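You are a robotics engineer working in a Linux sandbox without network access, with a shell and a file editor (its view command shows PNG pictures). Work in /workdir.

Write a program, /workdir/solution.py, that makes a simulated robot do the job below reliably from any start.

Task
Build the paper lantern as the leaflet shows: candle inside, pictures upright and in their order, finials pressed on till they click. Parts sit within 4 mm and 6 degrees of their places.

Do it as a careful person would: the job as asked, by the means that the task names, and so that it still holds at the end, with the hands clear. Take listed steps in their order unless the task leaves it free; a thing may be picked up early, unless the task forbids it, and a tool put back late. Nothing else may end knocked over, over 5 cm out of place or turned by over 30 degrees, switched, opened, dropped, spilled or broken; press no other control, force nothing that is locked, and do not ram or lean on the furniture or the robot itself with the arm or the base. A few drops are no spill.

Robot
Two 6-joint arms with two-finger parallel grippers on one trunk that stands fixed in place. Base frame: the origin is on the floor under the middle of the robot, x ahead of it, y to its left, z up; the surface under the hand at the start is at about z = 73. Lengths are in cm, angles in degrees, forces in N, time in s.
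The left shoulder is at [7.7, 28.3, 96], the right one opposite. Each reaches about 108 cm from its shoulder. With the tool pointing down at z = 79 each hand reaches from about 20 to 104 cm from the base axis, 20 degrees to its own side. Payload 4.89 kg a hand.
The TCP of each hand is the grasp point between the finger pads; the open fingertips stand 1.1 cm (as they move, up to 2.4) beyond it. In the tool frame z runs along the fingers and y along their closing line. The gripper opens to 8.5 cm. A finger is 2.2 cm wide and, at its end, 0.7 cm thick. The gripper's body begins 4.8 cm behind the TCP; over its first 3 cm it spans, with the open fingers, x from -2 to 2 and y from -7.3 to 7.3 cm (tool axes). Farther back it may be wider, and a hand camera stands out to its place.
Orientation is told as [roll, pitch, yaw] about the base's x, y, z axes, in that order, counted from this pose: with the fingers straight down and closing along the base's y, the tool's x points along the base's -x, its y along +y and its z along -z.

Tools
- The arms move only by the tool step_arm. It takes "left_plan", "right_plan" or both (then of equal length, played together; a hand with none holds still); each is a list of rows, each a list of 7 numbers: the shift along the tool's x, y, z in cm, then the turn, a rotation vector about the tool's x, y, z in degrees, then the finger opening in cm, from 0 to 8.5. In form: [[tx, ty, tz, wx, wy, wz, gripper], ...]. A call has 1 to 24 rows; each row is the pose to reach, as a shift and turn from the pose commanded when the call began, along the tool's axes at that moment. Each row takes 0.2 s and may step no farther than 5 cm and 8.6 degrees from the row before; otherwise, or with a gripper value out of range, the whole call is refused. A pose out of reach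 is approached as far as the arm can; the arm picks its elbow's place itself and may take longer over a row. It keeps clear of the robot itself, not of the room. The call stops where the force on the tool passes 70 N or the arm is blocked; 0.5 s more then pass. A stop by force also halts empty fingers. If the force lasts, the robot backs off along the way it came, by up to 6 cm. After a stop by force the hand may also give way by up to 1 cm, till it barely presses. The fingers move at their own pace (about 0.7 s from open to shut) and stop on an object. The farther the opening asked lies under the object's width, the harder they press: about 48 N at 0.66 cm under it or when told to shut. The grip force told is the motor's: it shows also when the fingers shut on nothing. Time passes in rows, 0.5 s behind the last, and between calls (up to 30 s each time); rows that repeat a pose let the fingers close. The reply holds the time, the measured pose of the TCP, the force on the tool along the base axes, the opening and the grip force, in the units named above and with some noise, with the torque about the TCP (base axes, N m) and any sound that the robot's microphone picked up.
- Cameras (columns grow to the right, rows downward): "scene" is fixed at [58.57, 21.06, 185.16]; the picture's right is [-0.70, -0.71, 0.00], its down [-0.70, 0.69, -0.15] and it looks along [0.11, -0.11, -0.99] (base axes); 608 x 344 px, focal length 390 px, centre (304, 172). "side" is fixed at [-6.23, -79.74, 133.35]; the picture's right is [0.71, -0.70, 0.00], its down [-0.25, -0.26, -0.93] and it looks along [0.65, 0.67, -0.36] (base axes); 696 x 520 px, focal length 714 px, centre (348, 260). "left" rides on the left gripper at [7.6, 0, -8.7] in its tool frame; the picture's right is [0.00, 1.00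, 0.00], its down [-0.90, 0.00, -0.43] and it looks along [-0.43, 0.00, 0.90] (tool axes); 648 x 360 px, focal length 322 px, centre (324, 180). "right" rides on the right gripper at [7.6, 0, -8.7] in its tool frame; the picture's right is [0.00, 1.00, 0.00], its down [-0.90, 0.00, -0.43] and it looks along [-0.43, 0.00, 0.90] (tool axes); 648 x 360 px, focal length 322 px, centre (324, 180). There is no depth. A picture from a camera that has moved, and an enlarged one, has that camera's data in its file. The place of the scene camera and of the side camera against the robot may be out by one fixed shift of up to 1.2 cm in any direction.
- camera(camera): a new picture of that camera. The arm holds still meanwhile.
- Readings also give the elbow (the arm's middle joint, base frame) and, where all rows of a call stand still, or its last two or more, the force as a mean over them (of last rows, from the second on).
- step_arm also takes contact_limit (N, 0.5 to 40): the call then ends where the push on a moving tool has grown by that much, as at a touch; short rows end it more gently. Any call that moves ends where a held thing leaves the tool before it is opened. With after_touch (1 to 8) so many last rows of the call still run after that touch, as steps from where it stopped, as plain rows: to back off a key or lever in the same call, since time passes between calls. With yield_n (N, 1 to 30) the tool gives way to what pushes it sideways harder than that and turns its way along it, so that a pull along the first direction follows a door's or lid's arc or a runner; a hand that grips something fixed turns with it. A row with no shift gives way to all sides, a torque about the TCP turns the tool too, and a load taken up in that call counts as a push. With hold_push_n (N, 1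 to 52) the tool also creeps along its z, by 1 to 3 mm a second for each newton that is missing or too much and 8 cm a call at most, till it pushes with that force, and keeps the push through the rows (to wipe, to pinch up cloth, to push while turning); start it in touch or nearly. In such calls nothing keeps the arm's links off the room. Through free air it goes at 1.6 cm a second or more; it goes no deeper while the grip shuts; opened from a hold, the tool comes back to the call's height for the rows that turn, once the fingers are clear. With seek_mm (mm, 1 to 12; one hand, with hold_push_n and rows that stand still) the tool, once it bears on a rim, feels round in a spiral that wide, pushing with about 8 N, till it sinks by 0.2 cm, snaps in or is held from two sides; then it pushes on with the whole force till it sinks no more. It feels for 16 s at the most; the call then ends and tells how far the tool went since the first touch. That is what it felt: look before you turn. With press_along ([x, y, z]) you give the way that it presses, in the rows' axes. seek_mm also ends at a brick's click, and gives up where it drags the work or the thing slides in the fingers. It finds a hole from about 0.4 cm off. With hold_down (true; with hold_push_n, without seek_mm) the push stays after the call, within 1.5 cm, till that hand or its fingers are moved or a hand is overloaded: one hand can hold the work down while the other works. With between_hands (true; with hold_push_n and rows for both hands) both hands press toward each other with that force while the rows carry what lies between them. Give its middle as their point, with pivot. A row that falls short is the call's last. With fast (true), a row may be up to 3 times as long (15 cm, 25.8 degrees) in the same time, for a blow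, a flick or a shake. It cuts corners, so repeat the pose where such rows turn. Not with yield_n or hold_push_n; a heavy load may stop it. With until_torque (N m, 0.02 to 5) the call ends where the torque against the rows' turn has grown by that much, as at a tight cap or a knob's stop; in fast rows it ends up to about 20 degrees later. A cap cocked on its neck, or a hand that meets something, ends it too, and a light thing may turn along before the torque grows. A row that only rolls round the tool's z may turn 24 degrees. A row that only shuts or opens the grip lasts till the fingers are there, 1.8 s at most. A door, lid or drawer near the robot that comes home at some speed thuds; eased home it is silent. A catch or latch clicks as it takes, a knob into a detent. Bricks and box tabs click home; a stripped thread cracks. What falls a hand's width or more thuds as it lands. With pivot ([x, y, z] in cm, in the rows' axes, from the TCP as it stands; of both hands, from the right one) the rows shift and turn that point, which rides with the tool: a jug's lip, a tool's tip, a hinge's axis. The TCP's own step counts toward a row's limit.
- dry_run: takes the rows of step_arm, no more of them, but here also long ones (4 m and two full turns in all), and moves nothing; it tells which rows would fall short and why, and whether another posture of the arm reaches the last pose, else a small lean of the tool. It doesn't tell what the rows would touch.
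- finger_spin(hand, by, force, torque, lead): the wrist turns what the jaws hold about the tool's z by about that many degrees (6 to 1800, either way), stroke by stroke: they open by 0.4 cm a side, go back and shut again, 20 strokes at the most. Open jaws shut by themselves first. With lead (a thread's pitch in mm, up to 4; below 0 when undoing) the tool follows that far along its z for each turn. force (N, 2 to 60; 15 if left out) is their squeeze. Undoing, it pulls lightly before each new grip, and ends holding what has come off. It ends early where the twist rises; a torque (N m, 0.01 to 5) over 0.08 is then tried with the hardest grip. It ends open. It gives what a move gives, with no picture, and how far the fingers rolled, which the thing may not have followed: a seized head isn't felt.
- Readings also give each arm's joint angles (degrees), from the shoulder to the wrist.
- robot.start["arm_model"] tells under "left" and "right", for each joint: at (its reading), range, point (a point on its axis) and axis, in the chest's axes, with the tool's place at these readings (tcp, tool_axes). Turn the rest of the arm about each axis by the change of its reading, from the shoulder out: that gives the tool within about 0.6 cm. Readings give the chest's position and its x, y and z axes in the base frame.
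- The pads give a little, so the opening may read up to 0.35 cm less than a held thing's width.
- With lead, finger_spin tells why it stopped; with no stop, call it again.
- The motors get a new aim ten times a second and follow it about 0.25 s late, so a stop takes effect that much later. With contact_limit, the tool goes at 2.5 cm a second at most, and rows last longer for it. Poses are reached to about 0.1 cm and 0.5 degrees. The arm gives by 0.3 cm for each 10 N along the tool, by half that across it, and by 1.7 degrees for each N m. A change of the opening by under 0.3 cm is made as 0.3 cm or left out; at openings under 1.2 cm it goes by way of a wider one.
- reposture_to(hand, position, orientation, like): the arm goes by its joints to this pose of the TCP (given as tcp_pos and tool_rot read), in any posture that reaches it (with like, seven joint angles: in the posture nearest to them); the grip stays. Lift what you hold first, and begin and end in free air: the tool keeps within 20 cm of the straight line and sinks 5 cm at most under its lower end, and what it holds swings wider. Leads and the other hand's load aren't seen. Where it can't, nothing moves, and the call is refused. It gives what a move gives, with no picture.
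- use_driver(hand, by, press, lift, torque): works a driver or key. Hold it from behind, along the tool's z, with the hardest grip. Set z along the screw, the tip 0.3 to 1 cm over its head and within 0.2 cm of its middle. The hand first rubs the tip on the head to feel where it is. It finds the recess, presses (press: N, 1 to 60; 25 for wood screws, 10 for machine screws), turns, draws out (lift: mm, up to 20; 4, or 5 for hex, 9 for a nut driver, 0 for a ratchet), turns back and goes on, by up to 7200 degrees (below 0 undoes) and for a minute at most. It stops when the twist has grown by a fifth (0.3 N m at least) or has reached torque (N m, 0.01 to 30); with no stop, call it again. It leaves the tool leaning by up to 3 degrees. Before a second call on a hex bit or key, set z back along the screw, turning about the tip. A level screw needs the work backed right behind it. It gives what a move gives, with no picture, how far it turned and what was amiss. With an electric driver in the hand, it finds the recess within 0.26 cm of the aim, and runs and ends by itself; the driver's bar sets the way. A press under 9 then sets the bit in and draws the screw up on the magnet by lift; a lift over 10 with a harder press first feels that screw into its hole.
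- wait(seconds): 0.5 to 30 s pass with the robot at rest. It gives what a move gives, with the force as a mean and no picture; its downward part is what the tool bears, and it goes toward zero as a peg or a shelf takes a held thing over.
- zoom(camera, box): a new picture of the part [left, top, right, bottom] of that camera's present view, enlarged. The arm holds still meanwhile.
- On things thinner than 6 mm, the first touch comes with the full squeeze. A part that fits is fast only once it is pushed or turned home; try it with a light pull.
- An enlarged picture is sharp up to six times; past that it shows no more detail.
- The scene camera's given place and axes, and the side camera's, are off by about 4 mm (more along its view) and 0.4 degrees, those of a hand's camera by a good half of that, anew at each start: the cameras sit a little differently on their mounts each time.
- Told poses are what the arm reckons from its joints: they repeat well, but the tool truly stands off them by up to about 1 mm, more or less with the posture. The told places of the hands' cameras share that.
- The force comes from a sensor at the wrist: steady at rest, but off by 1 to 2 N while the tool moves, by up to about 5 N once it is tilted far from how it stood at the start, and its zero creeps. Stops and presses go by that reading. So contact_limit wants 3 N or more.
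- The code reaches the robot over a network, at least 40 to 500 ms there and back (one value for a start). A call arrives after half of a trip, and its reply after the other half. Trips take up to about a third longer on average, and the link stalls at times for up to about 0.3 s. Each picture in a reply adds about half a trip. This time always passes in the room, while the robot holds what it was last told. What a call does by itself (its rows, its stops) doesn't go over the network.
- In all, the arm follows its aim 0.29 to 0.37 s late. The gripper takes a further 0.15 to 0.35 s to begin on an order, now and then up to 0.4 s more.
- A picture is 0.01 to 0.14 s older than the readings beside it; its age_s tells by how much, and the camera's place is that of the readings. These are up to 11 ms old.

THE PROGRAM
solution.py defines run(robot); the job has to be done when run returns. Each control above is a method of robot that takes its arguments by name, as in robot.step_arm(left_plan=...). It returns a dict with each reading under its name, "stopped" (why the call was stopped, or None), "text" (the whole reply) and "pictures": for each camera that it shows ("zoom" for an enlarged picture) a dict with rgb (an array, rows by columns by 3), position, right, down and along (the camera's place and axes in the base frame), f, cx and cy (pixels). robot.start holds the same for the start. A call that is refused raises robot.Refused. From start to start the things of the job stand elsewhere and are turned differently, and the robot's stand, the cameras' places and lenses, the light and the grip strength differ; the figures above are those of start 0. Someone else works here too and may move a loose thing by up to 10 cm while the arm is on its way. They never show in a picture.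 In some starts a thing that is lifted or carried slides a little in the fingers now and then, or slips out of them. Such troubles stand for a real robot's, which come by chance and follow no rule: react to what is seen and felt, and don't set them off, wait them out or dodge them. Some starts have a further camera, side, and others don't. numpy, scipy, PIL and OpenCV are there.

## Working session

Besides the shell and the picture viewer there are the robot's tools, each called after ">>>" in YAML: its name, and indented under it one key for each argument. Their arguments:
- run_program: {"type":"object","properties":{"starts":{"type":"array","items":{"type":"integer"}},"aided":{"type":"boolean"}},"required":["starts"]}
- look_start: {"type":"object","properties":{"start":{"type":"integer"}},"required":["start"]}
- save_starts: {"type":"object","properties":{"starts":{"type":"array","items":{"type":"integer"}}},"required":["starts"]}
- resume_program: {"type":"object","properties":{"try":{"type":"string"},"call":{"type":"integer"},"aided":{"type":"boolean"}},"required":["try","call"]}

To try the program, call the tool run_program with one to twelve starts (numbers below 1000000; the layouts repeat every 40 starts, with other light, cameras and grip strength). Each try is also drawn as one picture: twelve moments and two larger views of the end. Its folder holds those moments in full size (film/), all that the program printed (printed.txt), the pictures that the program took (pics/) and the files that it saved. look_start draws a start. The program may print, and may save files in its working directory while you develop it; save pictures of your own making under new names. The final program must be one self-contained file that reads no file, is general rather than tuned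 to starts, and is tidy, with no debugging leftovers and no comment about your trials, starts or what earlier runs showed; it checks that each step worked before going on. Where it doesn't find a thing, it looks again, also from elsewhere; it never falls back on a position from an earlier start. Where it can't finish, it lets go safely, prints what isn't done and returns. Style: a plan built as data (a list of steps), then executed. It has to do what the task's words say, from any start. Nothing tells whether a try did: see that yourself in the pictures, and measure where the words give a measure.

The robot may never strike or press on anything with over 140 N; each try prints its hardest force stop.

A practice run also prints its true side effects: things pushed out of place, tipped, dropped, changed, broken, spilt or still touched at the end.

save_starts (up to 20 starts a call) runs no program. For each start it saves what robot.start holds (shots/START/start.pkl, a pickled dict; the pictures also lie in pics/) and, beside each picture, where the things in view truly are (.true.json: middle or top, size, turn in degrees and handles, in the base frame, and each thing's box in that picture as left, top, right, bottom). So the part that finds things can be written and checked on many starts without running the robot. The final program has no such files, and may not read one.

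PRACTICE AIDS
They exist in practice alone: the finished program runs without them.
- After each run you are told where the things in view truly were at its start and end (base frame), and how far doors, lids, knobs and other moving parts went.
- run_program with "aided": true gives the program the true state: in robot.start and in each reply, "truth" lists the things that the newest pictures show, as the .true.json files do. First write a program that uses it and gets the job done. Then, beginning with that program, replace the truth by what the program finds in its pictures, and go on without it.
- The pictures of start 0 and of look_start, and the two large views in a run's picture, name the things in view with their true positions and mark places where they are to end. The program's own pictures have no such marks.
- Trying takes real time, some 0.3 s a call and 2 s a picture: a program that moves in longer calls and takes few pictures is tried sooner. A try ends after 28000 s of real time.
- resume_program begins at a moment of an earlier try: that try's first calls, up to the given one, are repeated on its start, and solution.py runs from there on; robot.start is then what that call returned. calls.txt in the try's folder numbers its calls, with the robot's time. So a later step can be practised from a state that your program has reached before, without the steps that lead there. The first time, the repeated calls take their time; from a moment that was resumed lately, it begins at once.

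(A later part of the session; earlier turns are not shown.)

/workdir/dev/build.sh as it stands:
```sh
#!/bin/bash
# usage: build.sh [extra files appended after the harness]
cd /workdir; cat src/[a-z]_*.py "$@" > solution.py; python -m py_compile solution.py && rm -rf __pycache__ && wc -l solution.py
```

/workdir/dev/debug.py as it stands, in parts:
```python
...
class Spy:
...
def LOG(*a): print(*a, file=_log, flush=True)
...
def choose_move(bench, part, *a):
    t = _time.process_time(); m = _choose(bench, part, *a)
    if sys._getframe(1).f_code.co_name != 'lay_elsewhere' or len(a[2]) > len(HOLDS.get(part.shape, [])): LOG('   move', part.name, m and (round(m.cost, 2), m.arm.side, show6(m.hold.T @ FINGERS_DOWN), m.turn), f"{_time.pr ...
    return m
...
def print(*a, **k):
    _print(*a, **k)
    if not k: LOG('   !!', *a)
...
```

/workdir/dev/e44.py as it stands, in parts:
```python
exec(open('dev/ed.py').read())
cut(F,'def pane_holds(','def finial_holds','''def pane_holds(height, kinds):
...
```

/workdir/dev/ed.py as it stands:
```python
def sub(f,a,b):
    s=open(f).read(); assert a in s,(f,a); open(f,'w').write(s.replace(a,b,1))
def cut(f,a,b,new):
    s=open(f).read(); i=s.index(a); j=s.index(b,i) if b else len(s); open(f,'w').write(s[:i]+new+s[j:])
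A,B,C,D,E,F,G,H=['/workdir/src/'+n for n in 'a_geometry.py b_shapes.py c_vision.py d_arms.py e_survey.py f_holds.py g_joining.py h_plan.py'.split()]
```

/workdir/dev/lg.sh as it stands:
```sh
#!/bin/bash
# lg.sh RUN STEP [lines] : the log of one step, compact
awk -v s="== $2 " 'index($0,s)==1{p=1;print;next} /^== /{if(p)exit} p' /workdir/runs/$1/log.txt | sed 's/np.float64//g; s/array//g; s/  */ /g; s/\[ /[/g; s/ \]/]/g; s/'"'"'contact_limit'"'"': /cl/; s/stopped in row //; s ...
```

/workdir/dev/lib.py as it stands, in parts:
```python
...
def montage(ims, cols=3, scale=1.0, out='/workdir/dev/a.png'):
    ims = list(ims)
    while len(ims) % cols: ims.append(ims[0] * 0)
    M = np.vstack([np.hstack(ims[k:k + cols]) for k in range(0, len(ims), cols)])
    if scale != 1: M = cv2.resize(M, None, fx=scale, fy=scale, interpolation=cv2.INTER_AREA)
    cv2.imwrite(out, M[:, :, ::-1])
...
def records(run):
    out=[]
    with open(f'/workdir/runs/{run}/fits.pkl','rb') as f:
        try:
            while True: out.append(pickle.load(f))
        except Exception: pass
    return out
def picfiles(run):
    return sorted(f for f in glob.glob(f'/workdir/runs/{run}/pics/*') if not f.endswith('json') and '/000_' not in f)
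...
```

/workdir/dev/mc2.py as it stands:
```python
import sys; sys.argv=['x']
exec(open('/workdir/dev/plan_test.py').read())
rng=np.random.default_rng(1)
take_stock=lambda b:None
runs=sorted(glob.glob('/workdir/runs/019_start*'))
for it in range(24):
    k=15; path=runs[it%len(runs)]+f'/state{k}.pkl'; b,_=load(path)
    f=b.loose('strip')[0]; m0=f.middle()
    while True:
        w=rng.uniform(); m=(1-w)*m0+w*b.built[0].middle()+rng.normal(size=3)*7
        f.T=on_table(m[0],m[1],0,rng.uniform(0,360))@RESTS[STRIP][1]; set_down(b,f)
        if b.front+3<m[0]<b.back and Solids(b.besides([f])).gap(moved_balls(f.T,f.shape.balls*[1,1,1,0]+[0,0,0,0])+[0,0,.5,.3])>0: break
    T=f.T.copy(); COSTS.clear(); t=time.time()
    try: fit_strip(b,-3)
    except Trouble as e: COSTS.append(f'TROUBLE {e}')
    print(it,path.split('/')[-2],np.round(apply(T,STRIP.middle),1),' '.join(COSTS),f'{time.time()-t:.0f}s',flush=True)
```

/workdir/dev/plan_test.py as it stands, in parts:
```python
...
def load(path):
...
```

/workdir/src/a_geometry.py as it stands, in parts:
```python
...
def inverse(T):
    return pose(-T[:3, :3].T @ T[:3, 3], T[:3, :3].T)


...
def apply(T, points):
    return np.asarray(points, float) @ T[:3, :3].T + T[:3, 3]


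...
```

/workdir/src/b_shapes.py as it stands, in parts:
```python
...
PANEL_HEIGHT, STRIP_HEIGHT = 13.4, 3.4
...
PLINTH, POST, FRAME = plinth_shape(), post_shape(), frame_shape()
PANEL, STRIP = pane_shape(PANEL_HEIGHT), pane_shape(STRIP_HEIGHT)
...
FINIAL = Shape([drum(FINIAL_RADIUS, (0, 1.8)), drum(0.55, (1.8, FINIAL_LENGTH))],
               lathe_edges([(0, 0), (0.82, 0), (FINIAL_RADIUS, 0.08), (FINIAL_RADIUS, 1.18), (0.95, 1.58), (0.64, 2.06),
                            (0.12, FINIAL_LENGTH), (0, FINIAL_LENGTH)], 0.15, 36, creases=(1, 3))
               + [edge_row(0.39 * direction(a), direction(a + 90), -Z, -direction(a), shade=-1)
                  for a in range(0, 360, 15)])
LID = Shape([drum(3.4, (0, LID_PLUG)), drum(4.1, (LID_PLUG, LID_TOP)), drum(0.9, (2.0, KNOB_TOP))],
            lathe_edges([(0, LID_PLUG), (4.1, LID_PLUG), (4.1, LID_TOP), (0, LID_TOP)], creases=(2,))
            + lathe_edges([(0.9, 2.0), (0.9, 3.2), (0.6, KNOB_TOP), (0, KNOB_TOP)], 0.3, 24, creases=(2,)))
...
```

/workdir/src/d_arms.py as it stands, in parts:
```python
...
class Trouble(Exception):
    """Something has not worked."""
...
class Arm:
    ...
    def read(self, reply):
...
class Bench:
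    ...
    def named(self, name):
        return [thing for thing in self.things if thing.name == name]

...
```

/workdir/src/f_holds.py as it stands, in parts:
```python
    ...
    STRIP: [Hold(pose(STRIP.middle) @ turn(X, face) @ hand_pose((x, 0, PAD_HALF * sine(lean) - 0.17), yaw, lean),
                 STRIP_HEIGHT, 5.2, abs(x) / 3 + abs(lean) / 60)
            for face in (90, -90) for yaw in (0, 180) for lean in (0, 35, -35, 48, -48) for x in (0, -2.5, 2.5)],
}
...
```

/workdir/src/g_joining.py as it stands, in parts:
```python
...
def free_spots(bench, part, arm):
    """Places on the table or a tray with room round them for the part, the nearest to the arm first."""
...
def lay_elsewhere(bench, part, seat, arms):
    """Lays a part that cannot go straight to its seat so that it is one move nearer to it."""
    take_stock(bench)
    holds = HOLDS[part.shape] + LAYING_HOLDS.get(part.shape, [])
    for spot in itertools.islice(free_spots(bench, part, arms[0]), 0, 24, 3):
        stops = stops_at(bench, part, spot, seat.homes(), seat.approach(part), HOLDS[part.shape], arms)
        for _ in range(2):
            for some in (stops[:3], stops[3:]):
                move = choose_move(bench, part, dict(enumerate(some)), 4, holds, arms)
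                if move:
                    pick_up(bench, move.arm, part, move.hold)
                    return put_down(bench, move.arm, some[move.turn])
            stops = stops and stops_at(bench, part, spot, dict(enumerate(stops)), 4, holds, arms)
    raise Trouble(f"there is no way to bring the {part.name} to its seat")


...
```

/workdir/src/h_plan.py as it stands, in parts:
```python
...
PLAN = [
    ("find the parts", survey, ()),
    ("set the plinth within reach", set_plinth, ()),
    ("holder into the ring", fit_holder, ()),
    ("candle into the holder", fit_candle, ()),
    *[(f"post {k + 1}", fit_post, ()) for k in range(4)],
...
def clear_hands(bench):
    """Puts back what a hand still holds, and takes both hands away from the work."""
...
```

```bash
cd /workdir; cat > dev/t36.py <<'E'
import sys; sys.argv=['x']
exec(open('/workdir/dev/plan_test.py').read())
for f in sorted(glob.glob('dev/mc/f*.pkl')):
    path,T,things=pickle.load(open(f,'rb')); b,_=load(path); st=b.named('stand')[0]
    print(f,'in stand frame',np.round(apply(inverse(st.T),apply(T,FINIAL.middle)),2),np.round(inverse(st.T)[:3,:3]@T[:3,2],2),'back',round(b.back,1),[(n,np.round(apply(inverse(st.T),t[:3,3]),1)) for n,t in things if n in('lid','other') and np.linalg.norm(t[:3,3]-T[:3,3])<9])
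E
python dev/t36.py; sleep 240; cat dev/mc2.txt
```

```text
dev/mc/f146.pkl in stand frame [  1.85 -16.17   0.94] [0.43 0.9  0.  ] back 97.0 []
dev/mc/f276.pkl in stand frame [ 0.84 15.7   1.02] [-0.45  0.89  0.  ] back 97.0 []
dev/mc/f318.pkl in stand frame [-14.45  24.37   0.98] [ 0.87 -0.49  0.  ] back 96.3 []
0 019_start100 [ 62.3 -17.3  73.2] LAY(15s) r1.3 16s
1 019_start101 [ 89.6 -14.   73.6] LAY(16s) r1.7 18s
2 019_start102 [ 78.3 -48.6  73.2] LAY(15s) r1.2 DETOUR(5,2s) 19s
3 019_start103 [83.1 -8.5 73.2] LAY(16s) r1.6 17s
4 019_start104 [ 78.4 -21.2  73.6] TROUBLE there is no way to bring the strip to its seat 441s
```

```bash
cd /workdir; pkill -f mc2.py; cat > dev/e45.py <<'E'
exec(open('dev/ed.py').read())
sub(F,'''                 STRIP_HEIGHT, 5.2, abs(x) / 3 + abs(lean) / 60)
            for face in (90, -90) for yaw in (0, 180) for lean in (0, 35, -35, 48, -48) for x in (0, -2.5, 2.5)],''',
'''                 STRIP_HEIGHT, 4.6, abs(x) / 3 + abs(lean) / 60)
            for face in (90, -90) for yaw in (0, 180) for lean in (0, 35, -35, 48, -48) for x in (0, -2.5, 2.5)],''')
sub(G,'''    for spot in itertools.islice(free_spots(''','''    if not choose_move(bench, part, {0: part.T}, 4, holds, arms):
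        raise Trouble(f"there is no room to take the {part.name}")
    for spot in itertools.islice(free_spots(''')
E
python dev/e45.py; cat > dev/drop.py <<'E'

# ======================= practice only: lets parts fall on purpose to exercise the recovery
CHANCE = {STRIP: 0.35, FRAME: 0.8, FINIAL: 0.25, LID: 0.5}
_armed, _dropped, _rng = [None], set(), [None]
_pick_up = pick_up
def pick_up(bench, arm, part, hold):
    _pick_up(bench, arm, part, hold)
    if _rng[0] is None: _rng[0] = np.random.default_rng(int(abs(part.T[0, 3]) * 1e4))
    if id(part) not in _dropped and _rng[0].uniform() < CHANCE.get(part.shape, 0): _armed[0] = arm
    _dropped.add(id(part))
_getattr = Spy.__getattr__
def __getattr__(s, name):
    g = _getattr(s, name)
    if name != 'step_arm': return g
    def h(**kw):
        arm = _armed[0]; key = arm and arm.side + '_plan'
        if not arm or key not in kw or len(kw[key]) < 5: return g(**kw)
        _armed[0] = None; rows = [list(r) for r in kw[key]]; k = int(_rng[0].integers(0, len(rows) - 3))
        rows = rows[:k + 4]
        for r in rows[k:]: r[6] = min(8.5, arm.width + 2)
        print(f'DROP {arm.held.name} row {k}/{len(kw[key])}')
        g(**{key: rows}); out = g(**{key: [[0.0] * 7] * 2}); out['stopped'] = 'dropped'; return out
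    return h
Spy.__getattr__ = __getattr__
def _tolerant(step):
    def g(bench, *a):
        try: step(bench, *a)
        except (Trouble, IndexError) as e:
            print('SKIP', step.__name__, e); LOG(traceback.format_exc()); clear_hands(bench)
            if step is fit_frame: raise Trouble('no frame')
    return g
PLAN[:] = [(n, _tolerant(s) if s in (fit_strip, fit_frame, fit_finial, fit_lid, fit_holder, fit_candle) else s, a) for n, s, a in PLAN]
E
dev/build.sh dev/debug.py dev/drop.py
```

```text
2277 solution.py
```

>>> run_program:
  starts: [114,115,117,119,120,121]

```text
start 114: the program ran to its end; ended at 1536 s after 757 calls; force stops 0; side effects: none; picture: runs/020_start114/film.png
truly, at the start (base frame, cm): lantern plinth middle [80.6, -3.8, 74.8], turned 84.0 degrees; lantern post middle [92.4, 38.1, 84.0], turned -85.0 degrees; lantern post middle [92.9, 32.1, 84.0], turned -85.0 degrees; lantern post middle [93.4, 26.1, 84.0], turned -85.0 degrees; lantern post middle [93.9, 20.2, 84.0], turned -85.0 degrees; plum panel middle [68.5, -26.1, 80.1], turned -85.0 degrees; lattice strip middle [77.4, -38.1, 75.1], turned -85.0 degrees; orchid panel middle [76.4, -25.4, 80.1], turned -85.0 degrees; lattice strip middle [73.4, -38.5, 75.1], turned -85.0 degrees; chrysanthemum panel middle [64.5, -26.4, 80.1], turned -85.0 degrees; lattice strip middle [69.4, -38.8, 75.1], turned -85.0 degrees; bamboo panel middle [72.5, -25.7, 80.1], turned -85.0 degrees; lattice strip middle [65.5, -39.2, 75.1], turned -85.0 degrees; candle holder middle [66.4, 47.6, 74.1], turned -23.0 degrees; battery candle middle [71.5, 36.2, 77.4], turned -54.0 degrees; top frame middle [87.1, -35.9, 74.9], turned -85.0 degrees
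truly, at the end (base frame, cm): lantern plinth middle [69.2, -5.7, 74.8], turned 75.0 degrees; lantern post middle [65.3, 1.0, 84.7], turned -105.0 degrees; lantern post middle [75.9, -1.8, 84.7], turned -105.0 degrees; lantern post middle [73.1, -12.5, 84.7], turned -106.0 degrees; lantern post middle [62.5, -9.6, 84.7], turned -106.0 degrees; plum panel middle [63.9, -4.3, 82.7], turned -105.0 degrees; lattice strip middle [80.5, -27.8, 74.2], turned 135.0 degrees; orchid panel middle [67.8, -11.0, 82.7], turned -15.0 degrees; lattice strip middle [70.6, -0.3, 91.1], turned -15.0 degrees; chrysanthemum panel middle [74.5, -7.1, 82.7], turned -105.0 degrees; lattice strip middle [74.5, -7.1, 91.1], turned -105.0 degrees; bamboo panel middle [70.6, -0.3, 82.7], turned -15.0 degrees; lattice strip middle [70.0, -32.7, 73.6], turned 4.0 degrees; candle holder middle [69.2, -5.8, 77.1], turned -98.0 degrees; battery candle middle [69.2, -5.7, 80.5], turned -84.0 degrees; top frame middle [69.2, -5.8, 93.5], turned 165.0 degrees
the strip has left the fingers: looking for it
DROP strip row 4/15
the strip has left the fingers: looking for it
DROP strip row 8/14
the strip has left the fingers: looking for it
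SKIP fit_strip there is no room to take the strip
DROP frame row 7/13
the frame has left the fingers: looking for it
DROP finial row 12/19
the finial has left the fingers: looking for it
SKIP fit_finial there is no room to take the finial
the lantern is built

start 115: the program ran to its end; ended at 2050 s after 940 calls; force stops 0; side effects: hl lattice3 on the floor; picture: runs/020_start115/film.png
truly, at the start (base frame, cm): lantern plinth middle [83.3, 3.7, 74.8], turned 45.0 degrees; lantern post middle [96.9, 45.6, 84.0], turned -86.0 degrees; lantern post middle [97.4, 39.6, 84.0], turned -86.0 degrees; lantern post middle [97.8, 33.6, 84.0], turned -86.0 degrees; lantern post middle [98.3, 27.6, 84.0], turned -86.0 degrees; plum panel middle [76.7, -20.2, 80.1], turned -86.0 degrees; lattice strip middle [85.4, -32.4, 75.1], turned -86.0 degrees; orchid panel middle [84.7, -19.6, 80.1], turned -86.0 degrees; lattice strip middle [81.4, -32.7, 75.1], turned -86.0 degrees; chrysanthemum panel middle [72.7, -20.4, 80.1], turned -86.0 degrees; lattice strip middle [77.4, -32.9, 75.1], turned -86.0 degrees; bamboo panel middle [80.7, -19.9, 80.1], turned -86.0 degrees; lattice strip middle [73.4, -33.2, 75.1], turned -86.0 degrees; candle holder middle [90.1, 39.1, 74.5], turned -20.0 degrees; battery candle middle [74.2, 39.2, 77.4], turned -118.0 degrees; top frame middle [95.0, -30.4, 74.9], turned -86.0 degrees
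truly, at the end (base frame, cm): lantern plinth middle [74.3, -0.3, 74.8], turned 75.0 degrees; lantern post middle [70.4, 6.4, 84.7], turned -105.0 degrees; lantern post middle [81.1, 3.7, 84.7], turned -105.0 degrees; lantern post middle [78.2, -7.0, 84.7], turned -105.0 degrees; lantern post middle [67.6, -4.2, 84.7], turned -105.0 degrees; plum panel middle [69.1, 1.1, 82.7], turned -105.0 degrees; lattice strip middle [72.9, -5.6, 91.1], turned -15.0 degrees; orchid panel middle [72.9, -5.6, 82.7], turned -15.0 degrees; lattice strip middle [75.8, 5.1, 91.1], turned -15.0 degrees; chrysanthemum panel middle [79.7, -1.7, 82.7], turned -105.0 degrees; lattice strip middle [79.7, -1.8, 91.1], turned -105.0 degrees; bamboo panel middle [75.8, 5.1, 82.7], turned 165.0 degrees; lattice strip middle [39.5, -70.0, 0.2], turned 36.0 degrees; candle holder middle [74.3, -0.3, 77.1], turned -49.0 degrees; battery candle middle [74.3, -0.3, 80.5], turned -149.0 degrees; top frame middle [74.3, -0.3, 93.5], turned -105.0 degrees
DROP strip row 1/17
the strip has left the fingers: looking for it
the strip is not as it was: looking for it
the strip could not be lined up with its seat: trying another hold
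the strip is not as it was: looking for it
the strip is not as it was: looking for it
SKIP fit_strip there is no room to take the strip
DROP finial row 7/17
the finial has left the fingers: looking for it
DROP finial row 1/21
the finial has left the fingers: looking for it
DROP lid row 1/14
the lid has left the fingers: looking for it
the lantern is built

start 117: the program ran to its end; ended at 1548 s after 780 calls; force stops 0; side effects: none; picture: runs/020_start117/film.png
truly, at the start (base frame, cm): lantern plinth middle [83.7, 11.9, 74.8], turned -92.0 degrees; lantern post middle [90.9, 51.3, 84.0], turned -92.0 degrees; lantern post middle [90.7, 45.3, 84.0], turned -92.0 degrees; lantern post middle [90.5, 39.3, 84.0], turned -92.0 degrees; lantern post middle [90.3, 33.3, 84.0], turned -92.0 degrees; plum panel middle [73.4, -15.9, 80.1], turned -100.0 degrees; lattice strip middle [78.9, -29.9, 75.1], turned -100.0 degrees; orchid panel middle [81.3, -17.3, 80.1], turned -100.0 degrees; lattice strip middle [75.0, -29.2, 75.1], turned -100.0 degrees; chrysanthemum panel middle [69.5, -15.2, 80.1], turned -100.0 degrees; lattice strip middle [71.1, -28.5, 75.1], turned -100.0 degrees; bamboo panel middle [77.3, -16.6, 80.1], turned -100.0 degrees; lattice strip middle [67.1, -27.8, 75.1], turned -100.0 degrees; candle holder middle [83.6, 34.0, 74.5], turned -172.0 degrees; battery candle middle [66.9, 52.3, 77.4], turned 9.0 degrees; top frame middle [88.8, -30.2, 74.9], turned -100.0 degrees
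truly, at the end (base frame, cm): lantern plinth middle [69.2, 4.9, 74.8], turned -98.0 degrees; lantern post middle [64.6, 11.1, 84.7], turned -98.0 degrees; lantern post middle [63.0, 0.3, 84.7], turned -99.0 degrees; lantern post middle [75.4, 9.5, 84.7], turned -98.0 degrees; lantern post middle [73.8, -1.4, 84.7], turned -99.0 degrees; plum panel middle [63.8, 5.7, 82.7], turned -98.0 degrees; lattice strip middle [63.8, 5.8, 91.1], turned -98.0 degrees; orchid panel middle [68.4, -0.6, 82.7], turned 171.0 degrees; lattice strip middle [70.0, 10.4, 91.1], turned -9.0 degrees; chrysanthemum panel middle [74.7, 4.1, 82.7], turned -98.0 degrees; lattice strip middle [74.7, 4.1, 91.1], turned -98.0 degrees; bamboo panel middle [70.0, 10.3, 82.7], turned -8.0 degrees; lattice strip middle [68.4, -0.6, 91.1], turned -9.0 degrees; candle holder middle [69.1, 4.8, 77.1], turned 164.0 degrees; battery candle middle [69.2, 4.8, 80.5], turned -30.0 degrees; top frame middle [69.1, 4.8, 93.5], turned -99.0 degrees
DROP strip row 4/14
the strip has left the fingers: looking for it
DROP frame row 10/18
the frame has left the fingers: looking for it
the finial has left the fingers: looking for it
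SKIP fit_finial not found: finial
the finial is not between the fingers: looking for it
DROP lid row 7/14
the lid has left the fingers: looking for it
SKIP fit_lid the left hand has no clear way
while clearing the left hand: the left hand has no clear way
the lantern is built

start 119: the program ran to its end; ended at 1190 s after 517 calls; force stops 0; side effects: hl frame on the floor; picture: runs/020_start119/film.png
truly, at the start (base frame, cm): lantern plinth middle [88.7, 10.1, 74.8], turned -80.0 degrees; lantern post middle [92.0, 49.5, 84.0], turned -90.0 degrees; lantern post middle [92.0, 43.5, 84.0], turned -90.0 degrees; lantern post middle [92.0, 37.5, 84.0], turned -90.0 degrees; lantern post middle [92.0, 31.5, 84.0], turned -90.0 degrees; plum panel middle [70.4, -15.3, 80.1], turned -87.0 degrees; lattice strip middle [79.0, -27.7, 75.1], turned -87.0 degrees; orchid panel middle [78.4, -14.9, 80.1], turned -87.0 degrees; lattice strip middle [75.0, -27.9, 75.1], turned -87.0 degrees; chrysanthemum panel middle [66.4, -15.6, 80.1], turned -87.0 degrees; lattice strip middle [71.0, -28.1, 75.1], turned -87.0 degrees; bamboo panel middle [74.4, -15.1, 80.1], turned -87.0 degrees; lattice strip middle [67.0, -28.4, 75.1], turned -87.0 degrees; candle holder middle [85.4, 37.2, 74.5], turned 87.0 degrees; battery candle middle [66.0, 46.6, 77.4], turned 105.0 degrees; top frame middle [88.7, -25.7, 74.9], turned -87.0 degrees
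truly, at the end (base frame, cm): lantern plinth middle [69.3, 5.2, 74.8], turned -99.0 degrees; lantern post middle [64.5, 11.5, 84.7], turned -99.0 degrees; lantern post middle [63.0, 0.5, 84.7], turned -98.0 degrees; lantern post middle [75.6, 9.8, 84.7], turned -99.0 degrees; lantern post middle [73.9, -1.1, 84.7], turned -98.0 degrees; plum panel middle [63.8, 6.0, 82.7], turned -98.0 degrees; lattice strip middle [62.1, 6.7, 77.9], turned 172.0 degrees; orchid panel middle [68.5, -0.2, 82.7], turned 171.0 degrees; lattice strip middle [70.3, 10.5, 91.1], turned -7.0 degrees; chrysanthemum panel middle [74.8, 4.4, 82.7], turned -99.0 degrees; lattice strip middle [74.8, 4.4, 91.1], turned -99.0 degrees; bamboo panel middle [70.2, 10.6, 82.7], turned -8.0 degrees; lattice strip middle [68.8, -2.6, 77.8], turned 24.0 degrees; candle holder middle [69.4, 5.1, 77.1], turned 64.0 degrees; battery candle middle [69.4, 5.1, 80.5], turned 67.0 degrees; top frame middle [26.0, -44.7, 0.5], turned -135.0 degrees
DROP frame row 12/18
the frame has left the fingers: looking for it
SKIP fit_frame there is no room to take the frame
stopped at 'top frame': no frame
not done: top frame, finial 1, finial 2, finial 3, finial 4, lid

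start 120: the program ran to its end; ended at 1741 s after 904 calls; force stops 0; side effects: hl finial2 on the floor; hl lattice1 on the floor; picture: runs/020_start120/film.png
truly, at the start (base frame, cm): lantern plinth middle [81.5, 12.3, 74.8], turned -71.0 degrees; lantern post middle [92.0, 49.5, 84.0], turned -90.0 degrees; lantern post middle [92.0, 43.5, 84.0], turned -90.0 degrees; lantern post middle [92.0, 37.5, 84.0], turned -90.0 degrees; lantern post middle [92.0, 31.5, 84.0], turned -90.0 degrees; plum panel middle [72.3, -15.5, 80.1], turned -90.0 degrees; lattice strip middle [80.3, -28.3, 75.1], turned -90.0 degrees; orchid panel middle [80.3, -15.5, 80.1], turned -90.0 degrees; lattice strip middle [76.3, -28.3, 75.1], turned -90.0 degrees; chrysanthemum panel middle [68.3, -15.6, 80.1], turned -90.0 degrees; lattice strip middle [72.3, -28.3, 75.1], turned -90.0 degrees; bamboo panel middle [76.3, -15.5, 80.1], turned -90.0 degrees; lattice strip middle [68.3, -28.4, 75.1], turned -90.0 degrees; candle holder middle [81.1, 47.2, 74.5], turned 87.0 degrees; battery candle middle [73.4, 56.2, 77.0], turned 99.0 degrees; top frame middle [90.1, -26.8, 74.9], turned -90.0 degrees
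truly, at the end (base frame, cm): lantern plinth middle [69.2, 5.4, 74.8], turned -98.0 degrees; lantern post middle [64.5, 11.5, 84.7], turned -98.0 degrees; lantern post middle [63.0, 0.6, 84.7], turned -98.0 degrees; lantern post middle [75.4, 10.1, 84.7], turned -98.0 degrees; lantern post middle [73.9, -0.8, 84.7], turned -97.0 degrees; plum panel middle [63.7, 6.0, 82.7], turned -97.0 degrees; lattice strip middle [68.5, -0.1, 91.1], turned -7.0 degrees; orchid panel middle [68.5, -0.1, 82.7], turned 173.0 degrees; lattice strip middle [37.4, -18.9, 0.2], turned -74.0 degrees; chrysanthemum panel middle [74.6, 4.7, 82.7], turned -98.0 degrees; lattice strip middle [70.0, 10.8, 91.1], turned -7.0 degrees; bamboo panel middle [70.0, 10.8, 82.7], turned -7.0 degrees; lattice strip middle [74.6, 4.6, 91.1], turned -98.0 degrees; candle holder middle [69.2, 5.3, 77.1], turned 50.0 degrees; battery candle middle [69.2, 5.3, 80.5], turned 62.0 degrees; top frame middle [69.3, 5.3, 93.5], turned -98.0 degrees
DROP strip row 6/19
the strip has left the fingers: looking for it
the strip has left the fingers: looking for it
the strip could not be lined up with its seat: trying another hold
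the strip is not between the fingers: looking for it
SKIP fit_strip there is no room to take the strip
DROP frame row 2/17
the frame has left the fingers: looking for it
DROP finial row 10/19
the finial has left the fingers: looking for it
SKIP fit_finial not found: finial
the lantern is built

start 121: the program ran to its end; ended at 1385 s after 609 calls; force stops 0; side effects: none; picture: runs/020_start121/film.png
truly, at the start (base frame, cm): lantern plinth middle [76.9, 6.5, 74.8], turned 44.0 degrees; lantern post middle [92.0, 49.5, 84.0], turned -90.0 degrees; lantern post middle [92.0, 43.5, 84.0], turned -90.0 degrees; lantern post middle [92.0, 37.5, 84.0], turned -90.0 degrees; lantern post middle [92.0, 31.5, 84.0], turned -90.0 degrees; plum panel middle [69.4, -16.6, 80.1], turned -85.0 degrees; lattice strip middle [78.4, -28.6, 75.1], turned -85.0 degrees; orchid panel middle [77.4, -15.8, 80.1], turned -85.0 degrees; lattice strip middle [74.5, -28.9, 75.1], turned -85.0 degrees; chrysanthemum panel middle [65.5, -16.9, 80.1], turned -85.0 degrees; lattice strip middle [70.5, -29.3, 75.1], turned -85.0 degrees; bamboo panel middle [73.4, -16.2, 80.1], turned -85.0 degrees; lattice strip middle [66.5, -29.7, 75.1], turned -85.0 degrees; candle holder middle [68.0, 47.0, 74.5], turned -145.0 degrees; battery candle middle [65.7, 58.4, 77.0], turned 140.0 degrees; top frame middle [88.1, -26.3, 74.9], turned -85.0 degrees
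truly, at the end (base frame, cm): lantern plinth middle [69.3, 3.5, 74.8], turned 80.0 degrees; lantern post middle [64.8, 9.8, 84.7], turned -100.0 degrees; lantern post middle [63.0, -1.0, 84.7], turned -99.0 degrees; lantern post middle [75.7, 8.0, 84.7], turned -100.0 degrees; lantern post middle [73.8, -2.9, 84.7], turned -100.0 degrees; plum panel middle [63.8, 4.4, 82.7], turned -100.0 degrees; lattice strip middle [63.8, 4.5, 91.1], turned -99.0 degrees; orchid panel middle [68.4, -2.0, 82.7], turned 170.0 degrees; lattice strip middle [70.3, 8.9, 91.1], turned -10.0 degrees; chrysanthemum panel middle [74.7, 2.5, 82.7], turned -100.0 degrees; lattice strip middle [74.7, 2.5, 91.1], turned -100.0 degrees; bamboo panel middle [70.3, 8.9, 82.7], turned -10.0 degrees; lattice strip middle [68.4, -1.9, 91.1], turned -10.0 degrees; candle holder middle [69.4, 3.5, 77.1], turned 175.0 degrees; battery candle middle [69.4, 3.5, 80.5], turned 70.0 degrees; top frame middle [69.2, 3.4, 93.5], turned -100.0 degrees
DROP finial row 13/18
the finial has left the fingers: looking for it
a finial was pressed on, but was not heard to click
the lantern is built
```

```bash
cd /workdir; for r in runs/020_*; do awk -v r=$(basename $r) '/^== /{s=$2" "$3" "$4} /held thing left/{print r, s, substr($0,1,100)} /!!/{print r, s, $0}' $r/log.txt; done | grep -v "lantern is built\|has left the fingers" | sed 's/  */ /g; s/.contact_limit.: /cl/; s/020_start//' | cut -c1-130; grep -n "held thing left" -B4 -A22 runs/020_start117/log.txt | sed 's/np.float64//g; s/array//g; s/  */ /g' | cut -c1-150 | head -40
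```

```text
114 13 lattice strip #361 r n=9 g=0.0 {cl15} -> [69.78, -38.74, 80.44] [0.4, -0.2, 94.8] o=0.0 F=[-0.3,
114 14 lattice strip !! DROP strip row 4/15
114 14 lattice strip !! DROP strip row 8/14
114 15 lattice strip !! SKIP fit_strip there is no room to take the strip
114 16 top frame !! DROP frame row 7/13
114 17 finial 1 !! DROP finial row 12/19
114 20 finial 4 !! SKIP fit_finial there is no room to take the finial
115 14 lattice strip !! DROP strip row 1/17
115 15 lattice strip !! the strip is not as it was: looking for it
115 15 lattice strip !! the strip could not be lined up with its seat: trying another hold
115 15 lattice strip !! the strip is not as it was: looking for it
115 15 lattice strip !! the strip is not as it was: looking for it
115 15 lattice strip !! SKIP fit_strip there is no room to take the strip
115 18 finial 2 !! DROP finial row 7/17
115 20 finial 4 !! DROP finial row 1/21
115 21 lid call !! DROP lid row 1/14
117 15 lattice strip !! DROP strip row 4/14
117 16 top frame !! DROP frame row 10/18
117 18 finial 2 #571 l n=13 g=0.0 {cl8} -> [76.44, 11.33, 98.35] [9.4, 55.4, 74.1] o=0.0 F=[4.9, -
117 18 finial 2 !! SKIP fit_finial not found: finial
117 19 finial 3 !! the finial is not between the fingers: looking for it
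117 21 lid call !! DROP lid row 7/14
117 21 lid call !! SKIP fit_lid the left hand has no clear way
117 21 lid call !! while clearing the left hand: the left hand has no clear way
119 16 top frame !! DROP frame row 12/18
119 16 top frame !! SKIP fit_frame there is no room to take the frame
119 16 top frame !! stopped at 'top frame': no frame
119 16 top frame !! not done: top frame, finial 1, finial 2, finial 3, finial 4, lid
120 12 lattice strip !! DROP strip row 6/19
120 15 lattice strip #463 r n=21 g=0.0 -> [67.64, -31.67, 92.23] [-0.4, 55.4, -60.4] o=0.0 F=[-2.2, -0.7, -1.7] stopp
120 15 lattice strip !! the strip could not be lined up with its seat: trying another hold
120 15 lattice strip !! the strip is not between the fingers: looking for it
120 15 lattice strip !! SKIP fit_strip there is no room to take the strip
120 16 top frame !! DROP frame row 2/17
120 19 finial 3 !! DROP finial row 10/19
120 19 finial 3 !! SKIP fit_finial not found: finial
121 18 finial 2 !! DROP finial row 13/18
121 18 finial 2 !! a finial was pressed on, but was not heard to click
632- fit197 [195, 196] finial 0.95 [ 0.02 0.02 -0.01 0.71 -0.73 1.2 ] | plinth+ 0.83 [-0.01 -0.04 0.01 0. 0. -0.48]
633- #566 l n=1 g=0.0 {'contact_limit': 6} -> [76.41, 11.23, 98.56] [7.6, 54.9, 72.7] o=1.77 F=[4.4, -0.6, -2.4] 
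634- fit198 [197, 198] finial 0.98 [-0.01 0.01 0.01 0.52 -0.12 0.84] | plinth+ 0.85 [-0.01 0. -0. 0. 0. -0.11]
635- hover 2 calls [-0.01 -0.05 0.03 -0.13 -0.4 0.01]
636: #571 l n=13 g=0.0 {'contact_limit': 8} -> [76.44, 11.33, 98.35] [9.4, 55.4, 74.1] o=0.0 F=[4.9, -0.8, -1.2] stopped in row 2 (left hand): the hel
637- !! the finial has left the fingers: looking for it
638- #572 l n=2 g=2.5 -> [76.44, 11.33, 98.34] [9.4, 55.4, 74.1] o=2.48 F=[4.8, -0.8, -1.4] 
639- #573 r n=2 g=8.5 -> [63.26, 6.29, 107.17] [0.1, -52.4, 14.8] o=8.52 F=[-1.6, 0.0, -2.6] 
640- fit199 [199] finial 0.49 [-0.08 0.04 0.29 0.02 -0.03 -0.01]
641- #575 r n=16 g=8.5 -> [49.93, -47.97, 113.09] [0.0, 0.2, -0.2] o=8.52 F=[0.4, -0.3, -0.3] 
642- fit200 [200] finial 0.49 [ 0.18 0.33 0.01 0.09 -0.02 -0.01]
643- #577 l n=15 g=2.5 -> [50.13, 48.07, 113.01] [-0.3, 0.4, -0.2] o=2.48 F=[0.5, 0.6, 0.3] 
644- #578 r n=12 g=8.5 -> [57.71, -6.62, 106.98] [0.1, -19.4, 44.9] o=8.52 F=[-0.1, -0.3, 0.0] 
645- likely PLINTH [201] (69.3,4.9,0):0.29 (72.6,5.2,-15):0.21 1.0s
646- fit201 [202] plinth+ 0.77 [ 0.01 -0.08 0.02 0. 0. 0.41]
647- fit202 [203] finial 0.36 [-0.2 -0.04 0.31 0. -0.07 0. ]
648- #582 r n=12 g=8.5 -> [49.98, -47.99, 112.99] [0.2, -0.1, -0.1] o=8.52 F=[0.1, 0.1, -0.3] 
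649- #583 l n=11 g=8.5 -> [69.13, 13.26, 111.99] [-0.2, -24.5, -29.9] o=8.48 F=[0.3, -1.2, 0.1] 
650- fit203 [204] finial 0.28 [-0.02 -0.19 -0.16 0.07 0. -0. ]
651- #585 l n=11 g=8.5 -> [50.11, 48.02, 112.94] [0.0, 0.2, -0.1] o=8.48 F=[0.7, 0.5, -0.3] 
652- #586 l n=11 g=8.5 -> [73.29, 29.05, 90.75] [-0.1, 25.4, -30.1] o=8.48 F=[-0.3, 2.9, 0.5] 
653- fit204 [205] finial 0.09 [ 0.2 -0.11 -0. 0. 0. -0.33]
654- fit205 [205] finial 0.08 [-0.03 -0.15 -0. 0. 0. 0.04]
655- #588 l n=7 g=8.5 -> [71.72, 9.59, 106.86] [-0.1, 0.7, 0.0] o=8.48 F=[0.7, 1.3, -0.2] 
656- likely FINIAL [206] (87.1,19.2,90):0.06 (85.1,19.2,90):0.06 (82.3,18.2,90):0.06 (78.7,19.4,90):0.06 0.4s
657- likely FINIAL [206] (85.5,18.8,0):0.04 (86.3,16.4,0):0.04 (78.5,19.0,0):0.04 (88.1,13.6,0):0.03 0.1s
658- #590 l n=4 g=8.5 -> [59.72, 9.61, 100.83] [-0.2, -2.3, -0.1] o=8.48 F=[0.5, -0.2, 0.1] 
```

```bash
cd /workdir; dev/lg.sh 020_start117 18 24 150 | tail -22 | head -18; python - <<'E'
exec(open('/workdir/dev/lib.py').read())
f=picfiles('020_start117')
montage([cv2.resize((255*(cv2.imread(f[k-1])[:,:,::-1]/255)**.7).astype(np.uint8),(486,270)) for k in (197,198,199,201,202,206)],3)
E
```

```text
 move finial ((1.44),'left',([-1.86,0. ,2.09,0. ,-72. ,0.]),330) 0.1s
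 move finial ((1.28),'left',([-1.87,0. ,2.45,0. ,60. ,180.]),255) 0.2s
 #548 r n=13 g=8.5 -> [49.9,-48.0,112.99] [0.3,0.2,0.1] o=8.52 F=[0.5,0.1,0.2] 
 #549 l n=16 g=6.5 -> [61.76,33.44,82.16] [0.5,-29.9,-3.1] o=6.53 F=[-0.6,-1.8,-0.8] 
 fit192 [189] finial 1.00 [0.12 -0.11 -0. 0. 0. 0.74]
 fit193 [189] finial 0.54 [-0.14 -0.08 0. 0. 0. 0.66]
 #551 l n=3 g=4.0 -> [61.92,33.25,82.06] [0.5,-29.8,-2.3] o=4.0 F=[-1.1,-2.8,0.1] 
 #552 l n=18 g=4.0 {cl7} -> [65.11,33.14,76.43] [0.5,-29.8,-2.2] o=4.0 F=[-1.6,-1.3,0.0] 
 fit194 [190] finial 1.00 [0.04 -0.01 0.03 0. 0. 0.29]
 #554 l n=2 g=0.0 -> [65.12,33.16,76.48] [0.5,-29.9,-2.3] o=1.77 F=[-1.2,-1.2,1.6] 
 #555 l n=9 g=0.0 {cl15} -> [65.16,33.11,80.41] [0.5,-29.8,-2.2] o=1.77 F=[-1.2,-2.1,-0.4] 
 #556 l n=19 g=0.0 -> [76.21,11.49,99.79] [0.3,60.1,66.6] o=1.77 F=[4.3,-1.7,-2.2] 
 #557 r n=16 g=8.5 -> [63.25,6.32,107.16] [0.1,-52.4,14.8] o=8.52 F=[-1.7,-0.2,-1.8] 
 fit195 [191,192] finial 0.92 [-0.16 0.01 0.04 0.71 3.67 1.19] | plinth+ 0.83 [0.09 -0.12 -0.03 0. 0. 0.95]
 #560 l n=3 g=0.0 {cl6} -> [76.35,11.46,98.56] [2.1,56.3,68.1] o=1.77 F=[4.7,-0.6,-1.6] 
 fit196 [193,194] finial 0.94 [0. 0.03 -0.06 0.8 1.91 1.39] | plinth+ 0.83 [0. 0.2 0.01 0. 0. -0.9]
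 #563 l n=1 g=0.0 {cl6} -> [76.35,11.45,98.58] [4.2,54.3,69.9] o=1.77 F=[3.9,-0.7,-0.9] 
 fit197 [195,196] finial 0.95 [0.02 0.02 -0.01 0.71 -0.73 1.2] | plinth+ 0.83 [-0.01 -0.04 0.01 0. 0. -0.48]
```

View /workdir/dev/a.png

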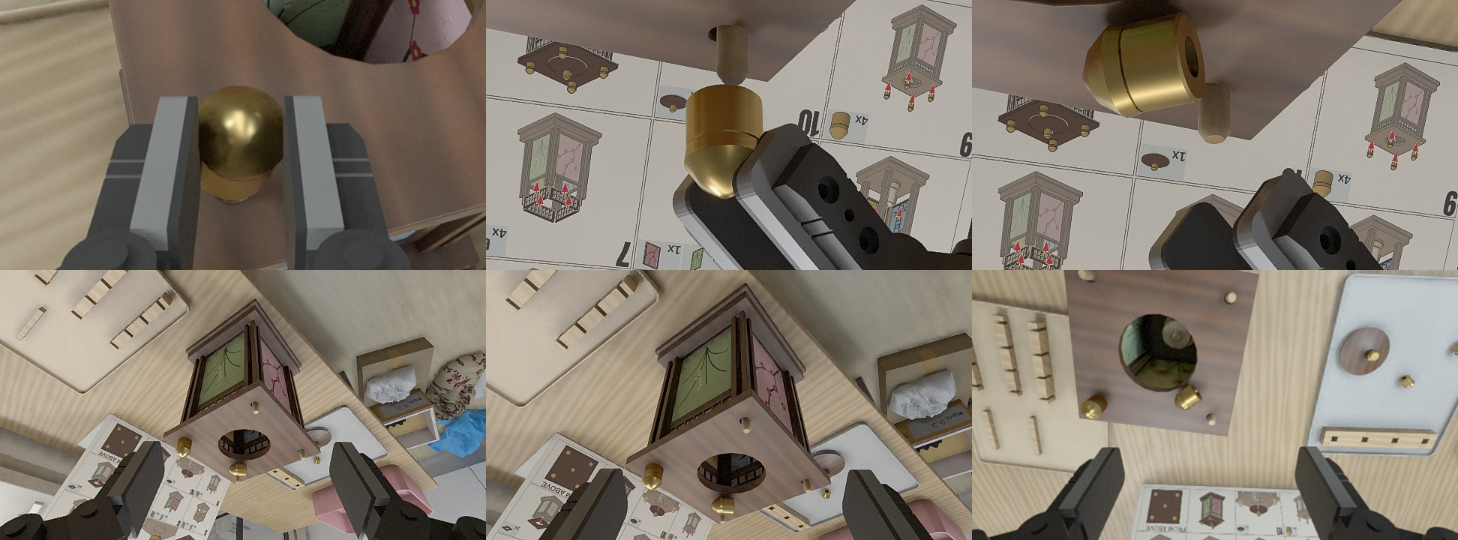

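```bash
cd /workdir; ls runs/020_start119/film; grep "^==" runs/020_start119/log.txt | tail -7; dev/lg.sh 020_start119 16 60 140 | grep -v "likely\|sought" | sed -n 8,24p; python - <<'E'
exec(open('/workdir/dev/lib.py').read())
run='020_start119'; f=picfiles(run)
r=[x['pics'][-1]['number'] for x in records(run) if x.get('likely')=='sought' and x['pics'][-1]['number']>100]
k0=r[0]; print(k0)
montage([cv2.resize((255*(cv2.imread(f[k-1])[:,:,::-1]/255)**.7).astype(np.uint8),(486,270)) for k in (k0-4,k0,r[1],r[2],len(f)-1,len(f))],3)
E
```

```text
00_0s.png
01_40s.png
02_102s.png
03_144s.png
04_203s.png
05_285s.png
06_405s.png
07_559s.png
08_774s.png
09_906s.png
10_1064s.png
11_1190s.png
== 11 plum panel call 285 t=632 real=954
== 12 lattice strip 1 call 311 t=692 real=1041
== 13 lattice strip 2 call 336 t=750 real=1114
== 14 lattice strip 3 call 365 t=810 real=1190
== 15 lattice strip 4 call 390 t=866 real=1263
== 16 top frame call 413 t=915 real=1329
== end call 517 t=1189 real=1722
 fit148 [136] frame 0.93 [0.03 0.04 0.03 0. 0. -0.01]
 #420 r n=2 g=0.0 -> [88.74,-20.17,75.78] [0.3,0.1,3.3] o=3.95 F=[0.3,0.0,0.6] 
 #421 r n=9 g=0.0 {cl15} -> [88.75,-20.17,79.75] [0.4,0.1,3.3] o=3.95 F=[0.3,-0.8,-1.3] 
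 !! DROP frame row 12/18
 #422 r n=16 g=6.0 -> [69.58,10.18,99.86] [0.3,0.1,-8.7] o=6.01 F=[0.1,-0.1,0.2] heard: thud,thud,thud,thud
 #423 r n=2 g=0.0 -> [69.58,10.17,99.85] [0.4,0.0,-8.7] o=0.0 F=[0.3,-0.7,0.0] heard: thud
 !! the frame has left the fingers: looking for it
 #424 l n=2 g=8.5 -> [49.93,47.98,112.95] [-0.1,0.0,0.0] o=8.53 F=[-0.4,0.4,-0.5] 
 #425 r n=2 g=2.5 -> [69.58,10.17,99.85] [0.4,0.0,-8.7] o=2.47 F=[0.4,-0.5,-0.2] 
 #426 l n=9 g=8.5 -> [56.6,18.08,112.22] [-0.2,-39.3,-44.8] o=8.53 F=[-0.1,1.6,-0.6] 
 fit149 [137] frame 0.33 [-0.02 0.07 0.01 -0.3 0.15 -0.11]
 #428 l n=9 g=8.5 -> [49.98,47.95,113.0] [0.2,0.0,0.1] o=8.53 F=[-0.5,0.6,0.0] 
 fit150 [138] frame 0.35 [-0.09 0.01 -0.3 0.32 0.22 -0.15]
 #430 r n=20 g=2.5 -> [50.0,-48.01,112.94] [0.1,0.1,0.0] o=2.47 F=[0.8,0.0,0.5] 
 #431 l n=11 g=8.5 -> [61.88,12.68,109.23] [-0.2,-9.7,-44.9] o=8.53 F=[-0.3,0.7,-0.5] 
 fit151 [140] plinth+ 0.57 [-0.06 0.14 -0.02 0. 0. 3.3]
 fit152 [141] plinth+ 0.39 [0.26 -0.24 0.02 0. 0. -1.58]
150
```

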